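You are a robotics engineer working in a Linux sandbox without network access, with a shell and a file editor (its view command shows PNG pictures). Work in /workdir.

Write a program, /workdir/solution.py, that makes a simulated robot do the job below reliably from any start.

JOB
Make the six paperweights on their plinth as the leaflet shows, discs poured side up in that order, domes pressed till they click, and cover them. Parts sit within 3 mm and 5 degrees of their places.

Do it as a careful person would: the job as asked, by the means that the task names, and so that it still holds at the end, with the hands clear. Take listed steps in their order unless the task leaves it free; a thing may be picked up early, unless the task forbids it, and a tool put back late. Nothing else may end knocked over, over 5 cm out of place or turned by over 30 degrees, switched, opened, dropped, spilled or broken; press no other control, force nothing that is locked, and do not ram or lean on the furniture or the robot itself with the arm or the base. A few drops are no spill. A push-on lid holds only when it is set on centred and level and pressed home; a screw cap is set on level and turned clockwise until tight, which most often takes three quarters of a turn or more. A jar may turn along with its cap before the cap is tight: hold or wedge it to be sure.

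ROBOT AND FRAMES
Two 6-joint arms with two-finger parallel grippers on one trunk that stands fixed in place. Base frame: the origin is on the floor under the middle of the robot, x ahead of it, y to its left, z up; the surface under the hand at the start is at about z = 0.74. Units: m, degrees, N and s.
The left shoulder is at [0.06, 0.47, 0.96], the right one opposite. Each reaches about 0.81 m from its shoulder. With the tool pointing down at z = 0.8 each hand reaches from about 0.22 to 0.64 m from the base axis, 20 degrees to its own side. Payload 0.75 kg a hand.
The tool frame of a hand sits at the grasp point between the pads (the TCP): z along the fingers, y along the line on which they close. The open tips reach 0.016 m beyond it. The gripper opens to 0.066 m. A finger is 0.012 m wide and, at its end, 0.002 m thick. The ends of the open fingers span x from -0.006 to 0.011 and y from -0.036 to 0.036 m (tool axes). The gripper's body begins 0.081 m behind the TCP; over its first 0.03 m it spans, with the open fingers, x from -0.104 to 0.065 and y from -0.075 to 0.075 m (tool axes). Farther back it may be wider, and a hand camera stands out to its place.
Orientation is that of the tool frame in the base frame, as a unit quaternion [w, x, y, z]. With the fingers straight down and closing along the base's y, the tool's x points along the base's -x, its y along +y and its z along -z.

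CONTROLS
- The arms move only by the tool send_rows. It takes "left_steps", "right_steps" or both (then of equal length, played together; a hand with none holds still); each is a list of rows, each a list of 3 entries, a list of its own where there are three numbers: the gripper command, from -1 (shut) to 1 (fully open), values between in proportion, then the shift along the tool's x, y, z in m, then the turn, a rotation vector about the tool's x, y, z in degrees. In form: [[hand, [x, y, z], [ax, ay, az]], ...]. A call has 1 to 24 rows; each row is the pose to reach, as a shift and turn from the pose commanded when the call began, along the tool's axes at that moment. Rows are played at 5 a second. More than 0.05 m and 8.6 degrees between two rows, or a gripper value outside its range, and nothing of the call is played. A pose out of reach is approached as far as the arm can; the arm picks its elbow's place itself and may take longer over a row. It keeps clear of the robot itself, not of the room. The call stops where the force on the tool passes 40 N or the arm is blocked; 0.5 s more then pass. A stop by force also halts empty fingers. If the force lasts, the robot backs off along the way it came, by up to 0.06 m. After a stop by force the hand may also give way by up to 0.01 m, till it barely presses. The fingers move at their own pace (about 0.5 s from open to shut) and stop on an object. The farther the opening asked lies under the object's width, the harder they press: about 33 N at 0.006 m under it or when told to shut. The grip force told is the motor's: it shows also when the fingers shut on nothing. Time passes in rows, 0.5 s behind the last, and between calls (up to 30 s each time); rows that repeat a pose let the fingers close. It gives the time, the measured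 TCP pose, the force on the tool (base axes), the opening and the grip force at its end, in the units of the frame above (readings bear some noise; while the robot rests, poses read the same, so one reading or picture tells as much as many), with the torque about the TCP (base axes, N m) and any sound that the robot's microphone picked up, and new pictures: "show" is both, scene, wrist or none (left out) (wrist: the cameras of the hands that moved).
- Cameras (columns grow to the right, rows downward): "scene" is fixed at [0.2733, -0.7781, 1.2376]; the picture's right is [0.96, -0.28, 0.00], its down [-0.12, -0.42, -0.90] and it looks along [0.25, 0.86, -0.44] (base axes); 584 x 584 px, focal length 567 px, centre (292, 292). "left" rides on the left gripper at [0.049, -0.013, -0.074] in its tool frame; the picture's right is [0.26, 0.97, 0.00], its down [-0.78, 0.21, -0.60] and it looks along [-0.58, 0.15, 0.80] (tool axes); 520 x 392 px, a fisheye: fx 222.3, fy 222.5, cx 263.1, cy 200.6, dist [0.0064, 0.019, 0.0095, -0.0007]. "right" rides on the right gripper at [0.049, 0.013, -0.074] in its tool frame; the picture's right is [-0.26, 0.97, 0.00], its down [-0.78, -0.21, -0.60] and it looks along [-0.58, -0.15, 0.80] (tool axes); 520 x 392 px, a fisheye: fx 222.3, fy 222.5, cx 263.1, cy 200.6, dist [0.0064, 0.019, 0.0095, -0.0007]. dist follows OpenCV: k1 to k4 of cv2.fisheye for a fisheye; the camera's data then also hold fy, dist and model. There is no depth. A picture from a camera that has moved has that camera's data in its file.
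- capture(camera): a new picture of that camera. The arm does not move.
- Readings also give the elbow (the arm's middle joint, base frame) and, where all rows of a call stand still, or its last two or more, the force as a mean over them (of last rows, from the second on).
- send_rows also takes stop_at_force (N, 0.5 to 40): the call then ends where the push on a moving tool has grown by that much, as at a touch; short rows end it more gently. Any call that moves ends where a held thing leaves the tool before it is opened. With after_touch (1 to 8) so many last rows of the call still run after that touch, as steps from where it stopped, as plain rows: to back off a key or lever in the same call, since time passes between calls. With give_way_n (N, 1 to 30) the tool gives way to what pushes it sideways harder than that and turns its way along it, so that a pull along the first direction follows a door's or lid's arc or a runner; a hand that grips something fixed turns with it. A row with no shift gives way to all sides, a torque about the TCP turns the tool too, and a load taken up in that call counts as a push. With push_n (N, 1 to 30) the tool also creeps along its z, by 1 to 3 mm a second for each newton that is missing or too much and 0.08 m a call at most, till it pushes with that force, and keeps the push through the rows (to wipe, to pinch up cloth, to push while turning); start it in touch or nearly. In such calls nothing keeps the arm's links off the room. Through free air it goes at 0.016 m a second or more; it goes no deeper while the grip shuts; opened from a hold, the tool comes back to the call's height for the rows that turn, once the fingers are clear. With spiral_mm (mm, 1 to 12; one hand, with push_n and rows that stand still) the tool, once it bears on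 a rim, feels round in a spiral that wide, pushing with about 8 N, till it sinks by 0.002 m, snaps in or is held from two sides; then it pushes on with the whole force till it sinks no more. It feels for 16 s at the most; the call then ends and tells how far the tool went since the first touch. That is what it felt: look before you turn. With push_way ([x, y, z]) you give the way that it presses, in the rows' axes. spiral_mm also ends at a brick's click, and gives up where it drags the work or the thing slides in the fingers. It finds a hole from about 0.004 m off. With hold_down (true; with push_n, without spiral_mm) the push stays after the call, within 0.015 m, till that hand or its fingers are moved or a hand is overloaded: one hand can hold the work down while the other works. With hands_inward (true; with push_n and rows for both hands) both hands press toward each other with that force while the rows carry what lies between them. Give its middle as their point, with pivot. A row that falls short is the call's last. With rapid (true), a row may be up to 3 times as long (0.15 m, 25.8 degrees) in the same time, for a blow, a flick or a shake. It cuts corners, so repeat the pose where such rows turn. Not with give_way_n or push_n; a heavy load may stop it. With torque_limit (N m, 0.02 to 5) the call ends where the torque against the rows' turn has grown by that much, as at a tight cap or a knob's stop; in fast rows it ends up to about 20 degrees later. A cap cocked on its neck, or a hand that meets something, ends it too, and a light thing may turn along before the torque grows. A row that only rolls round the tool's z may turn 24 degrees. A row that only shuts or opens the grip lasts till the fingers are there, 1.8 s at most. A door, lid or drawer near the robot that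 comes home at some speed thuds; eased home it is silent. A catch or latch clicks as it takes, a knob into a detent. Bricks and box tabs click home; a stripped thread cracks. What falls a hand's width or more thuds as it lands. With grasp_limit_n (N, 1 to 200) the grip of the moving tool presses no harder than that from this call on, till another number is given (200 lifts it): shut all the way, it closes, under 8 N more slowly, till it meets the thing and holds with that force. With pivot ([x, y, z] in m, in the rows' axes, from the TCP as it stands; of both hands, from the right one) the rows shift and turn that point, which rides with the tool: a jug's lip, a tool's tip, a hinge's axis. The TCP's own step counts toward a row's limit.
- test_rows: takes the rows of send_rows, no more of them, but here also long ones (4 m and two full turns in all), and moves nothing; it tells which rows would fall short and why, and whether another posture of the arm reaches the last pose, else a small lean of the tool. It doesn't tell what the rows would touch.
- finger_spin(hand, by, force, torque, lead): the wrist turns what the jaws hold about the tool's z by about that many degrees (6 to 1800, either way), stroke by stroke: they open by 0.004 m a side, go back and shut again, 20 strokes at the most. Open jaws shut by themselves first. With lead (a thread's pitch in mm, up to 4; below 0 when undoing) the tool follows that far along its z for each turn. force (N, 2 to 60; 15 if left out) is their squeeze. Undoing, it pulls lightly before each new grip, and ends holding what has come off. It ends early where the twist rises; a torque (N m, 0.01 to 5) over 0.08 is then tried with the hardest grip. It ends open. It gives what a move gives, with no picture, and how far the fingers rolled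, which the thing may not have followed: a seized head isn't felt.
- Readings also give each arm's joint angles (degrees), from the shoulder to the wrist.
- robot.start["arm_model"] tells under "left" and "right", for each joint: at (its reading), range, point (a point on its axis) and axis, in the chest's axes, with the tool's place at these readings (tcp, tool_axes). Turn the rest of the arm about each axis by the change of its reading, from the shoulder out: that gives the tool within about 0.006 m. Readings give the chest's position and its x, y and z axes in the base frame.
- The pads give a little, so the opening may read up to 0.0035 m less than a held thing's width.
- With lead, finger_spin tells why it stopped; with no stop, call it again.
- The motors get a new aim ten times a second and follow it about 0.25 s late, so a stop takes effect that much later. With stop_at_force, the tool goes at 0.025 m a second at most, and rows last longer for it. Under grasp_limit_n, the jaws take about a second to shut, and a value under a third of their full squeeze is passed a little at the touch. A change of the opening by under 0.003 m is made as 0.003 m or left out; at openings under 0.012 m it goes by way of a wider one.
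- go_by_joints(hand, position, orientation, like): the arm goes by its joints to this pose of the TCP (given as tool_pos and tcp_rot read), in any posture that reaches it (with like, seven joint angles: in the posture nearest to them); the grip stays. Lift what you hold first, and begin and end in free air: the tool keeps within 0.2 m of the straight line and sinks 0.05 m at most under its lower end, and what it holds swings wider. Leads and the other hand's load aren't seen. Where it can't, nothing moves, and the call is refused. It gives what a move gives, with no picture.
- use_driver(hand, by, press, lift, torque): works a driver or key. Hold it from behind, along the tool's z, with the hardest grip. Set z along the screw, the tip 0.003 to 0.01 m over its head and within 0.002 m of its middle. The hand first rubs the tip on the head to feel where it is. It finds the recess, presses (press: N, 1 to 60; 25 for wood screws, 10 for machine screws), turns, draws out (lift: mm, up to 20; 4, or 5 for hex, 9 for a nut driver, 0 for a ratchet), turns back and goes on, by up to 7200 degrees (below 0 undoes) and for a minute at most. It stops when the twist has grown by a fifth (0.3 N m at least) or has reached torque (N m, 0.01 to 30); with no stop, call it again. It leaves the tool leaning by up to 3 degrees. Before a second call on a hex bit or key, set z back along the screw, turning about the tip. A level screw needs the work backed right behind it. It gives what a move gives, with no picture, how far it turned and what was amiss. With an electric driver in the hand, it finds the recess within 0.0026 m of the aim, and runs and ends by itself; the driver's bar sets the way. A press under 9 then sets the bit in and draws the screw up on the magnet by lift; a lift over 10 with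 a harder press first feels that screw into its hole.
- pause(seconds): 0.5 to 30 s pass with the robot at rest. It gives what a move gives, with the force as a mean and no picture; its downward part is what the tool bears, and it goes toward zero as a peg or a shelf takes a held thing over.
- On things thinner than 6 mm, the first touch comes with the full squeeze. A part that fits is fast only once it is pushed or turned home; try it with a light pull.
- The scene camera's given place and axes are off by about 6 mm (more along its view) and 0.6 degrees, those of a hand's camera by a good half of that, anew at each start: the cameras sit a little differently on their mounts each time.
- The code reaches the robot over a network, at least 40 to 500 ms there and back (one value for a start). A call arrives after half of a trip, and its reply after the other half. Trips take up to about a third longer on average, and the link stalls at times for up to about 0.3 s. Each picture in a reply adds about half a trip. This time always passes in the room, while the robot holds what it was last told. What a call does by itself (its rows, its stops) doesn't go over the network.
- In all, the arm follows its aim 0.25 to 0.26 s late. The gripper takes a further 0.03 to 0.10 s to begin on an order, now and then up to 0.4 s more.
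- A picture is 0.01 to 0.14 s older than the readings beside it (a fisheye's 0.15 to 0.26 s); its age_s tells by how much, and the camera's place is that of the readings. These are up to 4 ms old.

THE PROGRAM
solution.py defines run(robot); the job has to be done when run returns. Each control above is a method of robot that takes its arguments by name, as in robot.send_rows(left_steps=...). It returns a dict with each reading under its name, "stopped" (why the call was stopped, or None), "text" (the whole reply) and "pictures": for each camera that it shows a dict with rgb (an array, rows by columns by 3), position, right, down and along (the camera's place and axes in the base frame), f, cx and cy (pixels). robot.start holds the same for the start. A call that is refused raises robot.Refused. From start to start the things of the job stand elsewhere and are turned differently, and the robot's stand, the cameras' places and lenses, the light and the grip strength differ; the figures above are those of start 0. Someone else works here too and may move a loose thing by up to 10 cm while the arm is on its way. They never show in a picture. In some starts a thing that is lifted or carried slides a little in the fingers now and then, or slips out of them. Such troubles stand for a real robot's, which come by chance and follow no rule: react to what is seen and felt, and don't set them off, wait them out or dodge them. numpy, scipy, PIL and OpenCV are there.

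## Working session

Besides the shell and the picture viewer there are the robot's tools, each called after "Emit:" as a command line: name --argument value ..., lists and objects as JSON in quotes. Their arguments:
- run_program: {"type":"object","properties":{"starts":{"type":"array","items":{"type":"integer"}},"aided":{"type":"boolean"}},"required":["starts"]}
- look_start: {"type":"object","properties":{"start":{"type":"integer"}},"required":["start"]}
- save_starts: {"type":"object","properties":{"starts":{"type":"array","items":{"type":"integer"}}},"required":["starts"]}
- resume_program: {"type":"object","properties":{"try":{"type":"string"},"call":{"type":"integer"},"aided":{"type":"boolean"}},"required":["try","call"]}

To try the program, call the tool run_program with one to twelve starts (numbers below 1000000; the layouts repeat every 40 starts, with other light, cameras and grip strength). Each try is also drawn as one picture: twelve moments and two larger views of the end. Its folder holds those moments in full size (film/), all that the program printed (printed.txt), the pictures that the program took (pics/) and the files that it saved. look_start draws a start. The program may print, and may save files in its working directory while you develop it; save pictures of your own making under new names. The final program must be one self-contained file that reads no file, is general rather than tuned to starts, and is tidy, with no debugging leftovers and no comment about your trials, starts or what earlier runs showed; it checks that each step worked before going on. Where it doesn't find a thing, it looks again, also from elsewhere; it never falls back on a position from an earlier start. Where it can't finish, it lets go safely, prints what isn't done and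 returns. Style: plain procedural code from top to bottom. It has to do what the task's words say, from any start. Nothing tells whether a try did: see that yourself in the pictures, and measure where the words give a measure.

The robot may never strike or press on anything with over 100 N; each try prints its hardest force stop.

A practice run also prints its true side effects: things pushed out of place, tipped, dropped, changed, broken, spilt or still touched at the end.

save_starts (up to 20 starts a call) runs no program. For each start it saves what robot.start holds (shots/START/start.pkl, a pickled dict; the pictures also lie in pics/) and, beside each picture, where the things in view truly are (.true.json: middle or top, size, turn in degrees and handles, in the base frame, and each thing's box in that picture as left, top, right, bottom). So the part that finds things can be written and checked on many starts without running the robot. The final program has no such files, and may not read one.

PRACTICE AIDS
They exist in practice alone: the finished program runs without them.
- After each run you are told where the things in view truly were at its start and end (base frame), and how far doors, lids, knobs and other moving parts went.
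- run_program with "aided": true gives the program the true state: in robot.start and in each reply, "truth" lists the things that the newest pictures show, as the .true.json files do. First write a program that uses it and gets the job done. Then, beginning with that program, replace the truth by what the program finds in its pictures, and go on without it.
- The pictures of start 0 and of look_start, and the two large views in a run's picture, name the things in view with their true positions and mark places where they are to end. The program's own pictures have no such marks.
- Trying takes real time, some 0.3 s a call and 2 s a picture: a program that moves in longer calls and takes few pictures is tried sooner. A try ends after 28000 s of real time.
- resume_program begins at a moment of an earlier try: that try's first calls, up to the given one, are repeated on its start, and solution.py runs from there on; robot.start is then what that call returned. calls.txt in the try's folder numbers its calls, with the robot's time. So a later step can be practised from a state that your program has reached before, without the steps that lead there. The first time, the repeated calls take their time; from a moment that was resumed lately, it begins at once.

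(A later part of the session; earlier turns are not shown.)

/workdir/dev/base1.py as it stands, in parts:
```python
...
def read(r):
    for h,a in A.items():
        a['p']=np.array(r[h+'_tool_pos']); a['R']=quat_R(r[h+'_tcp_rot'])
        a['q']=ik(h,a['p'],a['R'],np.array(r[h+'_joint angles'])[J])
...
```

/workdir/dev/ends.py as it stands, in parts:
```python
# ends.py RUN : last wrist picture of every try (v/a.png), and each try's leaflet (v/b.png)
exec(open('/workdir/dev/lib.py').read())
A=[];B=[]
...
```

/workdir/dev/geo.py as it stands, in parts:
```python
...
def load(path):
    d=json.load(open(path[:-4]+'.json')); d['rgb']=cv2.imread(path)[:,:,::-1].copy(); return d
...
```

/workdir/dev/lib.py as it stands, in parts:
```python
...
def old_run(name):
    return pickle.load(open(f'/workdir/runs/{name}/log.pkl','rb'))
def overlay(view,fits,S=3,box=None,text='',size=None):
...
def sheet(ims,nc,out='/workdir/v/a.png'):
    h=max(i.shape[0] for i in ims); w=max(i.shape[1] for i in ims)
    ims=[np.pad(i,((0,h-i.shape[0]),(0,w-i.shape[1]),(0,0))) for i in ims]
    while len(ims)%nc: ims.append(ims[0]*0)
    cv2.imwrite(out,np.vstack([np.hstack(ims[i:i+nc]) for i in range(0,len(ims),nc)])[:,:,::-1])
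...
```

View /workdir/v/a.png

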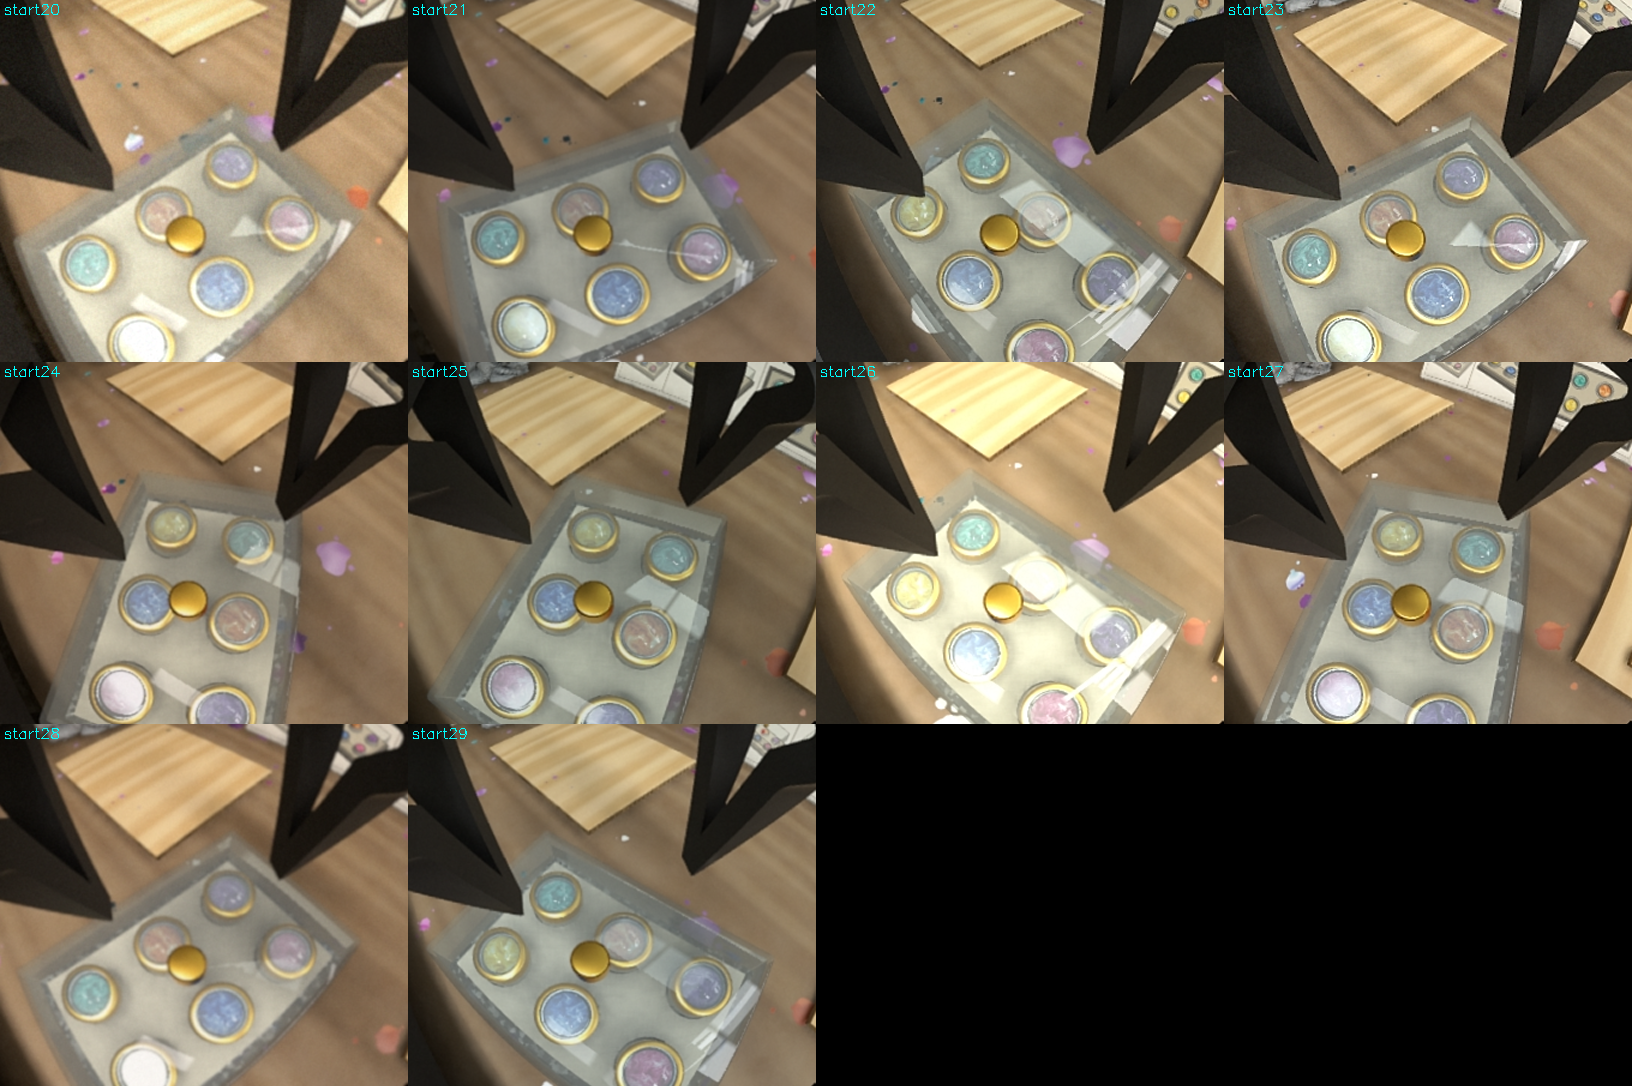

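View /workdir/v/b.png

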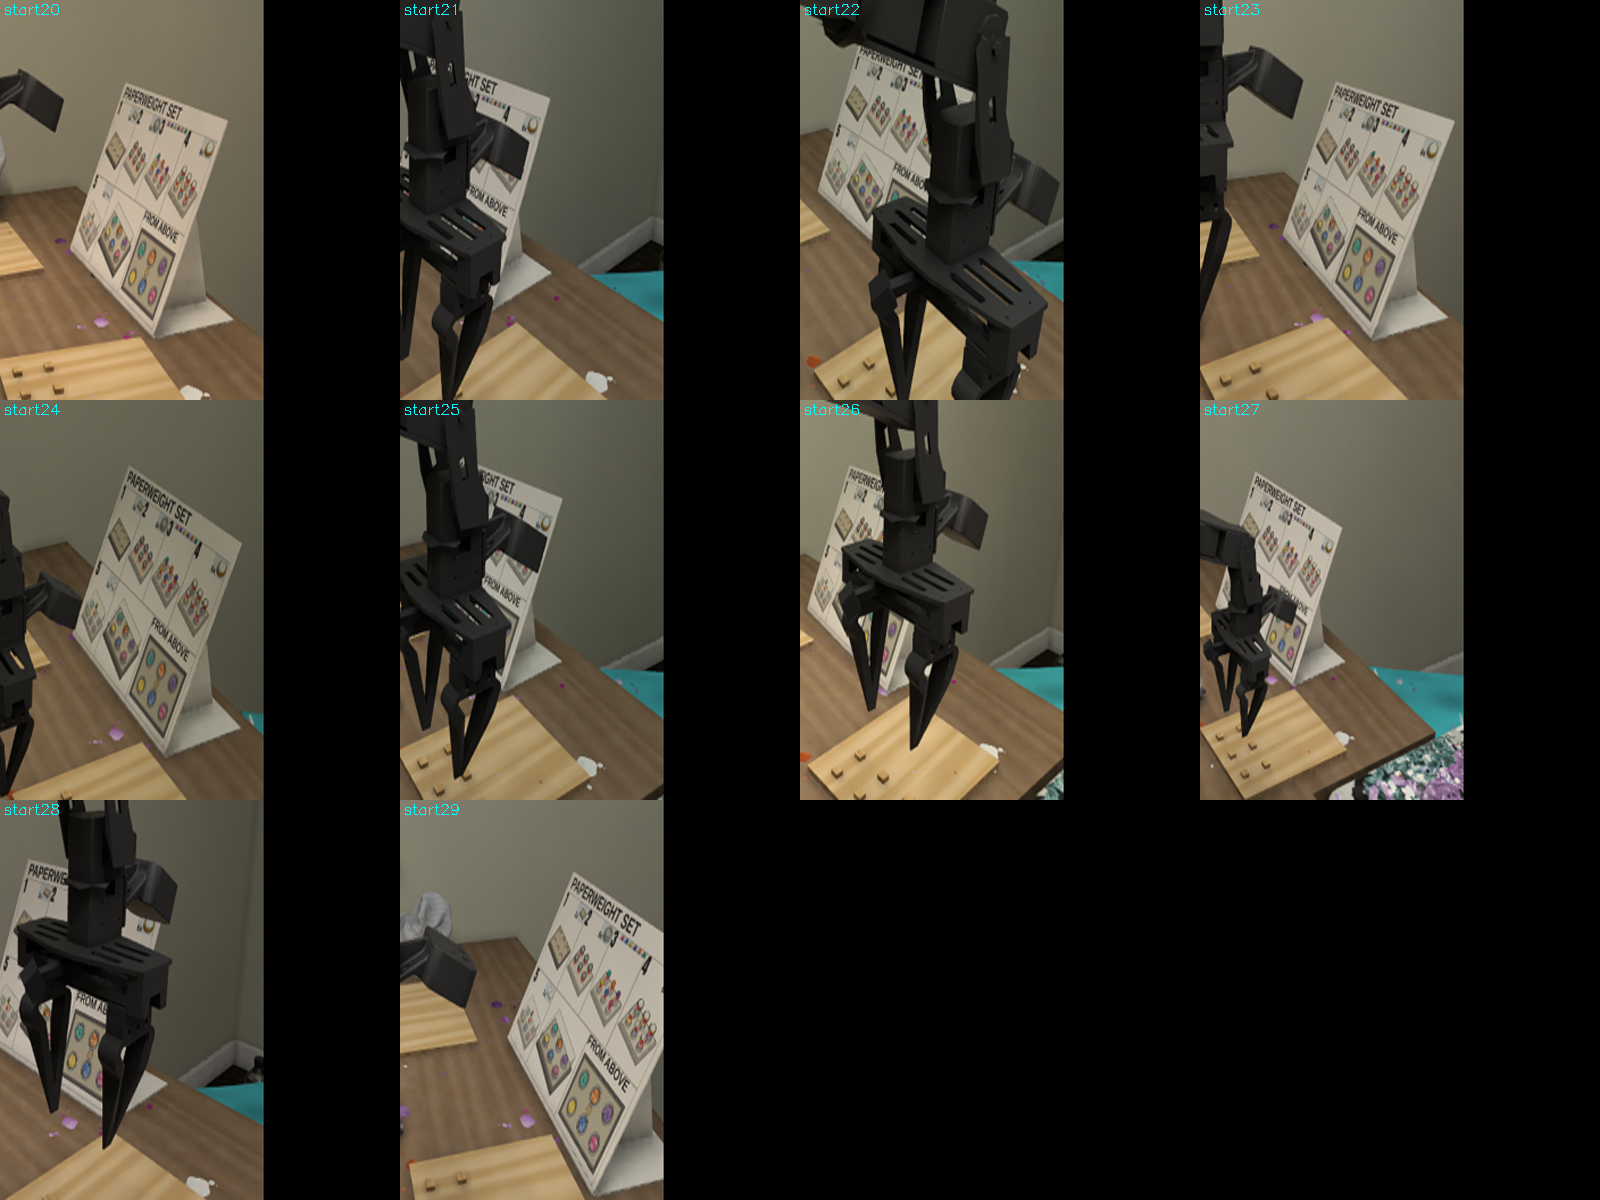

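```bash
cd /workdir && cat runs/064_start20/pics/439_right.json; echo; python3 - <<'EOF'
import json,glob
for s in range(20):
    f=glob.glob(f'/workdir/shots/{s}/**/*scene*.true.json',recursive=True)[0]
    t=json.load(open(f))
    t=t if isinstance(t,list) else t.get('things',t)
    print(s,[ (x.get('turn'),x.get('middle')) for x in t if 'plinth' in str(x.get('name'))] if isinstance(t,list) else list(t)[:5])
EOF
ls runs/064_start20/pics | grep png | tr '\n' ' '
```

```text
{"position": [0.2946, -0.0295, 0.9656], "right": [-0.7521, 0.6589, -0.0181], "down": [0.496, 0.5838, 0.6428], "along": [0.4341, 0.4744, -0.7658], "f": 222.3, "cx": 263.1, "cy": 200.6, "fy": 222.5, "dist": [0.0064, 0.019, 0.0095, -0.0007], "model": "fisheye", "age_s": 0.255}
0 [(None, None)]
1 [(None, None)]
2 [(None, None)]
3 [(None, None)]
4 [(None, None)]
5 [(None, None)]
6 [(None, None)]
7 [(None, None)]
8 [(None, None)]
9 [(None, None)]
10 [(None, None)]
11 [(None, None)]
12 [(None, None)]
13 [(None, None)]
14 [(None, None)]
15 [(None, None)]
16 [(None, None)]
17 [(None, None)]
18 [(None, None)]
19 [(None, None)]
000_left.png 000_right.png 000_scene.png 004_left.png 006_left.png 008_left.png 009_left.png 031_left.png 033_left.png 034_left.png 036_left.png 040_right.png 042_right.png 044_right.png 045_right.png 048_left.png 050_left.png 051_left.png 053_left.png 058_left.png 065_left.png 068_left.png 070_left.png 071_left.png 073_left.png 080_left.png 085_left.png 089_left.png 090_left.png 091_left.png 096_left.png 101_left.png 103_left.png 107_left.png 108_left.png 109_left.png 111_left.png 112_left.png 113_left.png 118_left.png 125_left.png 128_left.png 130_left.png 131_left.png 132_left.png 133_left.png 135_left.png 140_left.png 145_left.png 148_left.png 149_left.png 151_left.png 152_left.png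 153_left.png 154_left.png 156_left.png 160_left.png 165_left.png 167_left.png 170_left.png 172_right.png 174_right.png 179_right.png 183_right.png 187_right.png 188_right.png 189_right.png 194_right.png 199_right.png 202_right.png 203_right.png 204_right.png 205_right.png 211_right.png 215_right.png 218_right.png 219_right.png 221_right.png 228_right.png 232_right.png 236_right.png 237_right.png 238_right.png 239_right.png 246_right.png 253_right.png 256_right.png 257_right.png 258_right.png 263_right.png 267_right.png 270_right.png 273_left.png 274_left.png 280_left.png 284_left.png 287_left.png 298_left.png 299_left.png 303_left.png 308_left.png 311_left.png 318_left.png 319_left.png 320_left.png 326_left.png 332_left.png 335_left.png 342_left.png 343_left.png 348_left.png 352_left.png 355_left.png 362_left.png 363_left.png 365_left.png 370_left.png 374_left.png 377_left.png 387_left.png 388_left.png 389_left.png 394_left.png 399_left.png 402_left.png 412_right.png 413_right.png 414_right.png 422_right.png 423_right.png 424_right.png 429_right.png 432_right.png 433_right.png 435_right.png 439_right.png 
```

```bash
cd /workdir && python3 - <<'EOF'
import json,glob
for s in range(20):
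    f=glob.glob(f'/workdir/shots/{s}/**/*scene*.true.json',recursive=True)[0]
    t=json.load(open(f))
    print(s,[x for x in t if 'plinth' in str(x.get('name'))])
EOF
```

```text
  File "<stdin>", line 5, in <module>
AttributeError: 'str' object has no attribute 'get'
```

```bash
cd /workdir && cat > dev/faces.py <<'EOF'
# faces.py RUN : from a final-build run, the right hand's pictures that look at a seated disc with open-air pose
exec(open('/workdir/dev/lib.py').read())
rows=[]
for d in sorted(glob.glob('/workdir/runs/'+sys.argv[1]+'*')):
    fs=sorted(glob.glob(d+'/pics/*.json')); names=[os.path.basename(f)[4:-5] for f in fs]
    # the disc phase: the longest run of right pictures
    best=[];cur=[]
    for f,n in zip(fs,names):
        cur=cur+[f] if n=='right' else []
        if len(cur)>len(best): best=cur
    P=[np.array(json.load(open(f))['position']) for f in best]
    near=[p[0]<0.43 and p[1]>-0.2 and p[2]<0.93 for p in P]
    pick=[best[i] for i in range(len(best)) if near[i] and (i+1==len(best) or not near[i+1])]
    print(d[-7:],len(best),[os.path.basename(f)[:3] for f in pick])
    row=[]
    for f in pick[-8:]:
        im=cv2.imread(f[:-5]+'.png')[::-1,::-1,::-1][170:330,180:340].copy(); cv2.putText(im,d[-2:]+' '+os.path.basename(f)[:3],(3,14),0,0.45,(0,255,255),1); row.append(im)
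    rows+=row+[np.zeros((160,160,3),np.uint8)]*(8-len(row))
sheet(rows,8)
EOF
python3 dev/faces.py 064
```

```text
start20 32 ['187', '202', '218', '236', '256', '270']
start21 31 ['201', '217', '231', '247', '261', '275']
start22 31 ['171', '189', '205', '219', '237', '255']
start23 33 ['206', '224', '240', '256', '273', '290']
start24 33 ['202', '216', '232', '248', '264', '280']
start25 30 ['158', '175', '192', '207', '221', '238']
start26 35 ['168', '187', '207', '226', '243', '258']
start27 32 ['163', '179', '196', '212', '227', '242']
start28 30 ['179', '193', '209', '225', '241', '255']
start29 35 ['166', '184', '200', '218', '234', '250']
```

View /workdir/v/a.png

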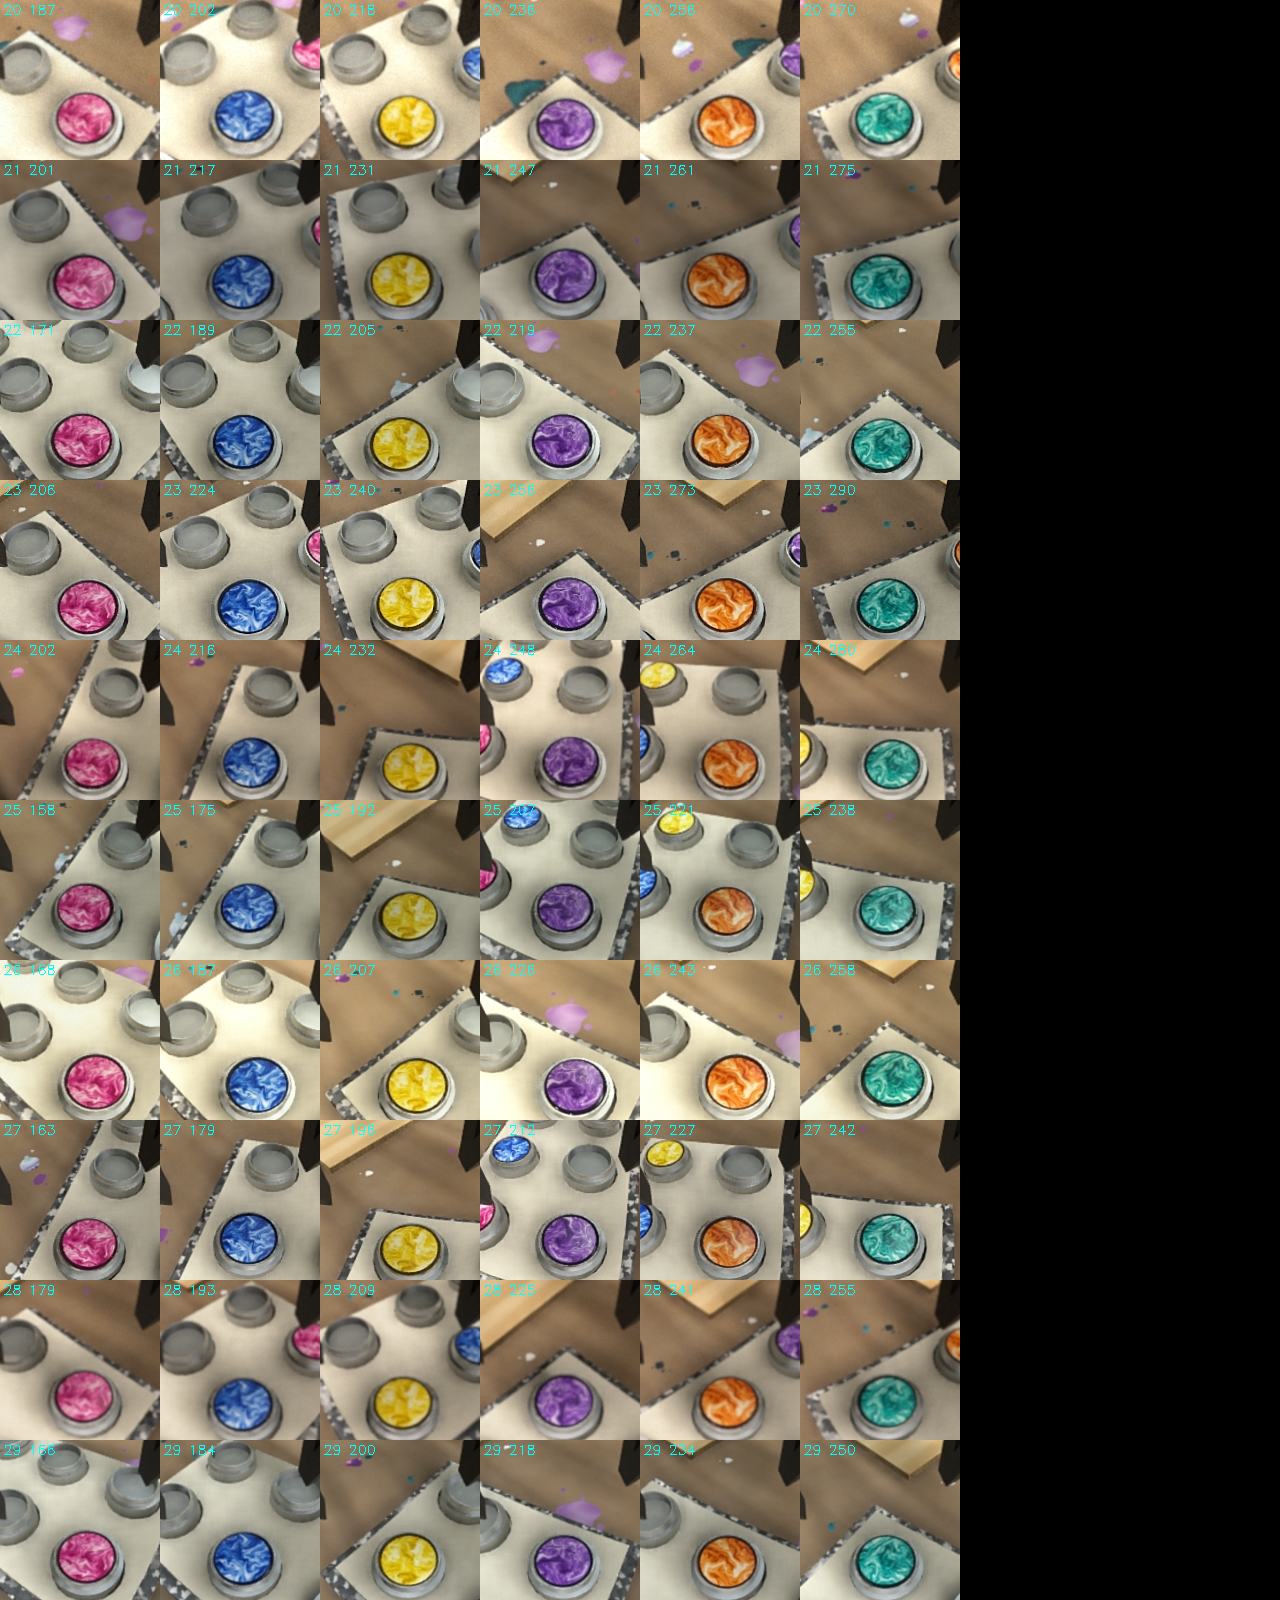

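```bash
cd /workdir && python3 - <<'EOF'
import json,glob
for s in range(20):
    f=glob.glob(f'/workdir/shots/{s}/**/*scene*.true.json',recursive=True)[0]
    t=json.load(open(f))
    print(s,[(k,v) for k,v in t.items() if 'plinth' in k] or str(t)[:200])
EOF
cat runs/064_start2*/calls.txt | awk '{$1="";$2="";$3="";print}' | sort | uniq -c
```

```text
0 {'time_s': 0.0, 'things': [{'name': 'slate plinth', 'centre': [0.523, 0.032, 0.752], 'size': [0.216, 0.15, 0.025], 'yaw': 6.0, 'tilt': 0, 'foot_top_z': [0.74, 0.765], 'box': [233, 297, 382, 369]}, {'n
1 {'time_s': 0.0, 'things': [{'name': 'slate plinth', 'centre': [0.546, -0.033, 0.752], 'size': [0.216, 0.15, 0.025], 'yaw': -76.0, 'tilt': 0, 'foot_top_z': [0.74, 0.765], 'box': [238, 302, 371, 381]}, 
2 {'time_s': 0.0, 'things': [{'name': 'slate plinth', 'centre': [0.533, 0.018, 0.752], 'size': [0.216, 0.15, 0.025], 'yaw': -162.0, 'tilt': 0, 'foot_top_z': [0.74, 0.765], 'box': [155, 315, 311, 401]}, 
3 {'time_s': 0.0, 'things': [{'name': 'slate plinth', 'centre': [0.592, -0.038, 0.752], 'size': [0.216, 0.15, 0.025], 'yaw': -76.0, 'tilt': 0, 'foot_top_z': [0.74, 0.765], 'box': [210, 334, 358, 402]}, 
4 {'time_s': 0.0, 'things': [{'name': 'slate plinth', 'centre': [0.488, -0.052, 0.752], 'size': [0.216, 0.15, 0.025], 'yaw': -2.0, 'tilt': 0, 'foot_top_z': [0.74, 0.765], 'box': [181, 297, 326, 367]}, {
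5 {'time_s': 0.0, 'things': [{'name': 'slate plinth', 'centre': [0.45, -0.015, 0.752], 'size': [0.216, 0.15, 0.025], 'yaw': 7.0, 'tilt': 0, 'foot_top_z': [0.74, 0.765], 'box': [197, 334, 352, 393]}, {'n
6 {'time_s': 0.0, 'things': [{'name': 'slate plinth', 'centre': [0.477, 0.003, 0.752], 'size': [0.216, 0.15, 0.025], 'yaw': -85.0, 'tilt': 0, 'foot_top_z': [0.74, 0.765], 'box': [245, 259, 354, 372]}, {
7 {'time_s': 0.0, 'things': [{'name': 'slate plinth', 'centre': [0.526, 0.005, 0.752], 'size': [0.216, 0.15, 0.025], 'yaw': 10.0, 'tilt': 0, 'foot_top_z': [0.74, 0.765], 'box': [178, 295, 340, 381]}, {'
8 {'time_s': 0.0, 'things': [{'name': 'slate plinth', 'centre': [0.52, -0.047, 0.752], 'size': [0.216, 0.15, 0.025], 'yaw': -87.0, 'tilt': 0, 'foot_top_z': [0.74, 0.765], 'box': [169, 341, 316, 410]}, {
9 {'time_s': 0.0, 'things': [{'name': 'slate plinth', 'centre': [0.526, 0.084, 0.752], 'size': [0.216, 0.15, 0.025], 'yaw': 153.0, 'tilt': 0, 'foot_top_z': [0.74, 0.765], 'box': [169, 321, 313, 375]}, {
10 {'time_s': 0.0, 'things': [{'name': 'slate plinth', 'centre': [0.491, 0.001, 0.752], 'size': [0.216, 0.15, 0.025], 'yaw': -19.0, 'tilt': 0, 'foot_top_z': [0.74, 0.765], 'box': [188, 289, 327, 346]}, {
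11 {'time_s': 0.0, 'things': [{'name': 'slate plinth', 'centre': [0.468, -0.035, 0.752], 'size': [0.216, 0.15, 0.025], 'yaw': -63.0, 'tilt': 0, 'foot_top_z': [0.74, 0.765], 'box': [160, 294, 317, 367]}, 
12 {'time_s': 0.0, 'things': [{'name': 'slate plinth', 'centre': [0.485, 0.099, 0.752], 'size': [0.216, 0.15, 0.025], 'yaw': 177.0, 'tilt': 0, 'foot_top_z': [0.74, 0.765], 'box': [163, 327, 295, 374]}, {
13 {'time_s': 0.0, 'things': [{'name': 'slate plinth', 'centre': [0.569, 0.007, 0.752], 'size': [0.216, 0.15, 0.025], 'yaw': -79.0, 'tilt': 0, 'foot_top_z': [0.74, 0.765], 'box': [192, 320, 332, 388]}, {
14 {'time_s': 0.0, 'things': [{'name': 'slate plinth', 'centre': [0.452, 0.066, 0.752], 'size': [0.216, 0.15, 0.025], 'yaw': -34.0, 'tilt': 0, 'foot_top_z': [0.74, 0.765], 'box': [250, 260, 334, 379]}, {
15 {'time_s': 0.0, 'things': [{'name': 'slate plinth', 'centre': [0.576, 0.02, 0.752], 'size': [0.216, 0.15, 0.025], 'yaw': 58.0, 'tilt': 0, 'foot_top_z': [0.74, 0.765], 'box': [206, 335, 305, 390]}, {'n
16 {'time_s': 0.0, 'things': [{'name': 'slate plinth', 'centre': [0.557, 0.021, 0.752], 'size': [0.216, 0.15, 0.025], 'yaw': -122.0, 'tilt': 0, 'foot_top_z': [0.74, 0.765], 'box': [186, 299, 294, 373]}, 
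17 {'time_s': 0.0, 'things': [{'name': 'slate plinth', 'centre': [0.528, 0.017, 0.752], 'size': [0.216, 0.15, 0.025], 'yaw': -50.0, 'tilt': 0, 'foot_top_z': [0.74, 0.765], 'box': [215, 284, 321, 332]}, {
18 {'time_s': 0.0, 'things': [{'name': 'slate plinth', 'centre': [0.553, -0.035, 0.752], 'size': [0.216, 0.15, 0.025], 'yaw': -80.0, 'tilt': 0, 'foot_top_z': [0.74, 0.765], 'box': [212, 304, 326, 351]}, 
19 {'time_s': 0.0, 'things': [{'name': 'slate plinth', 'centre': [0.566, 0.071, 0.752], 'size': [0.216, 0.15, 0.025], 'yaw': -101.0, 'tilt': 0, 'foot_top_z': [0.74, 0.765], 'box': [214, 337, 305, 379]}, 
     10    capture
     24    go_by_joints
   3757    send_rows
```

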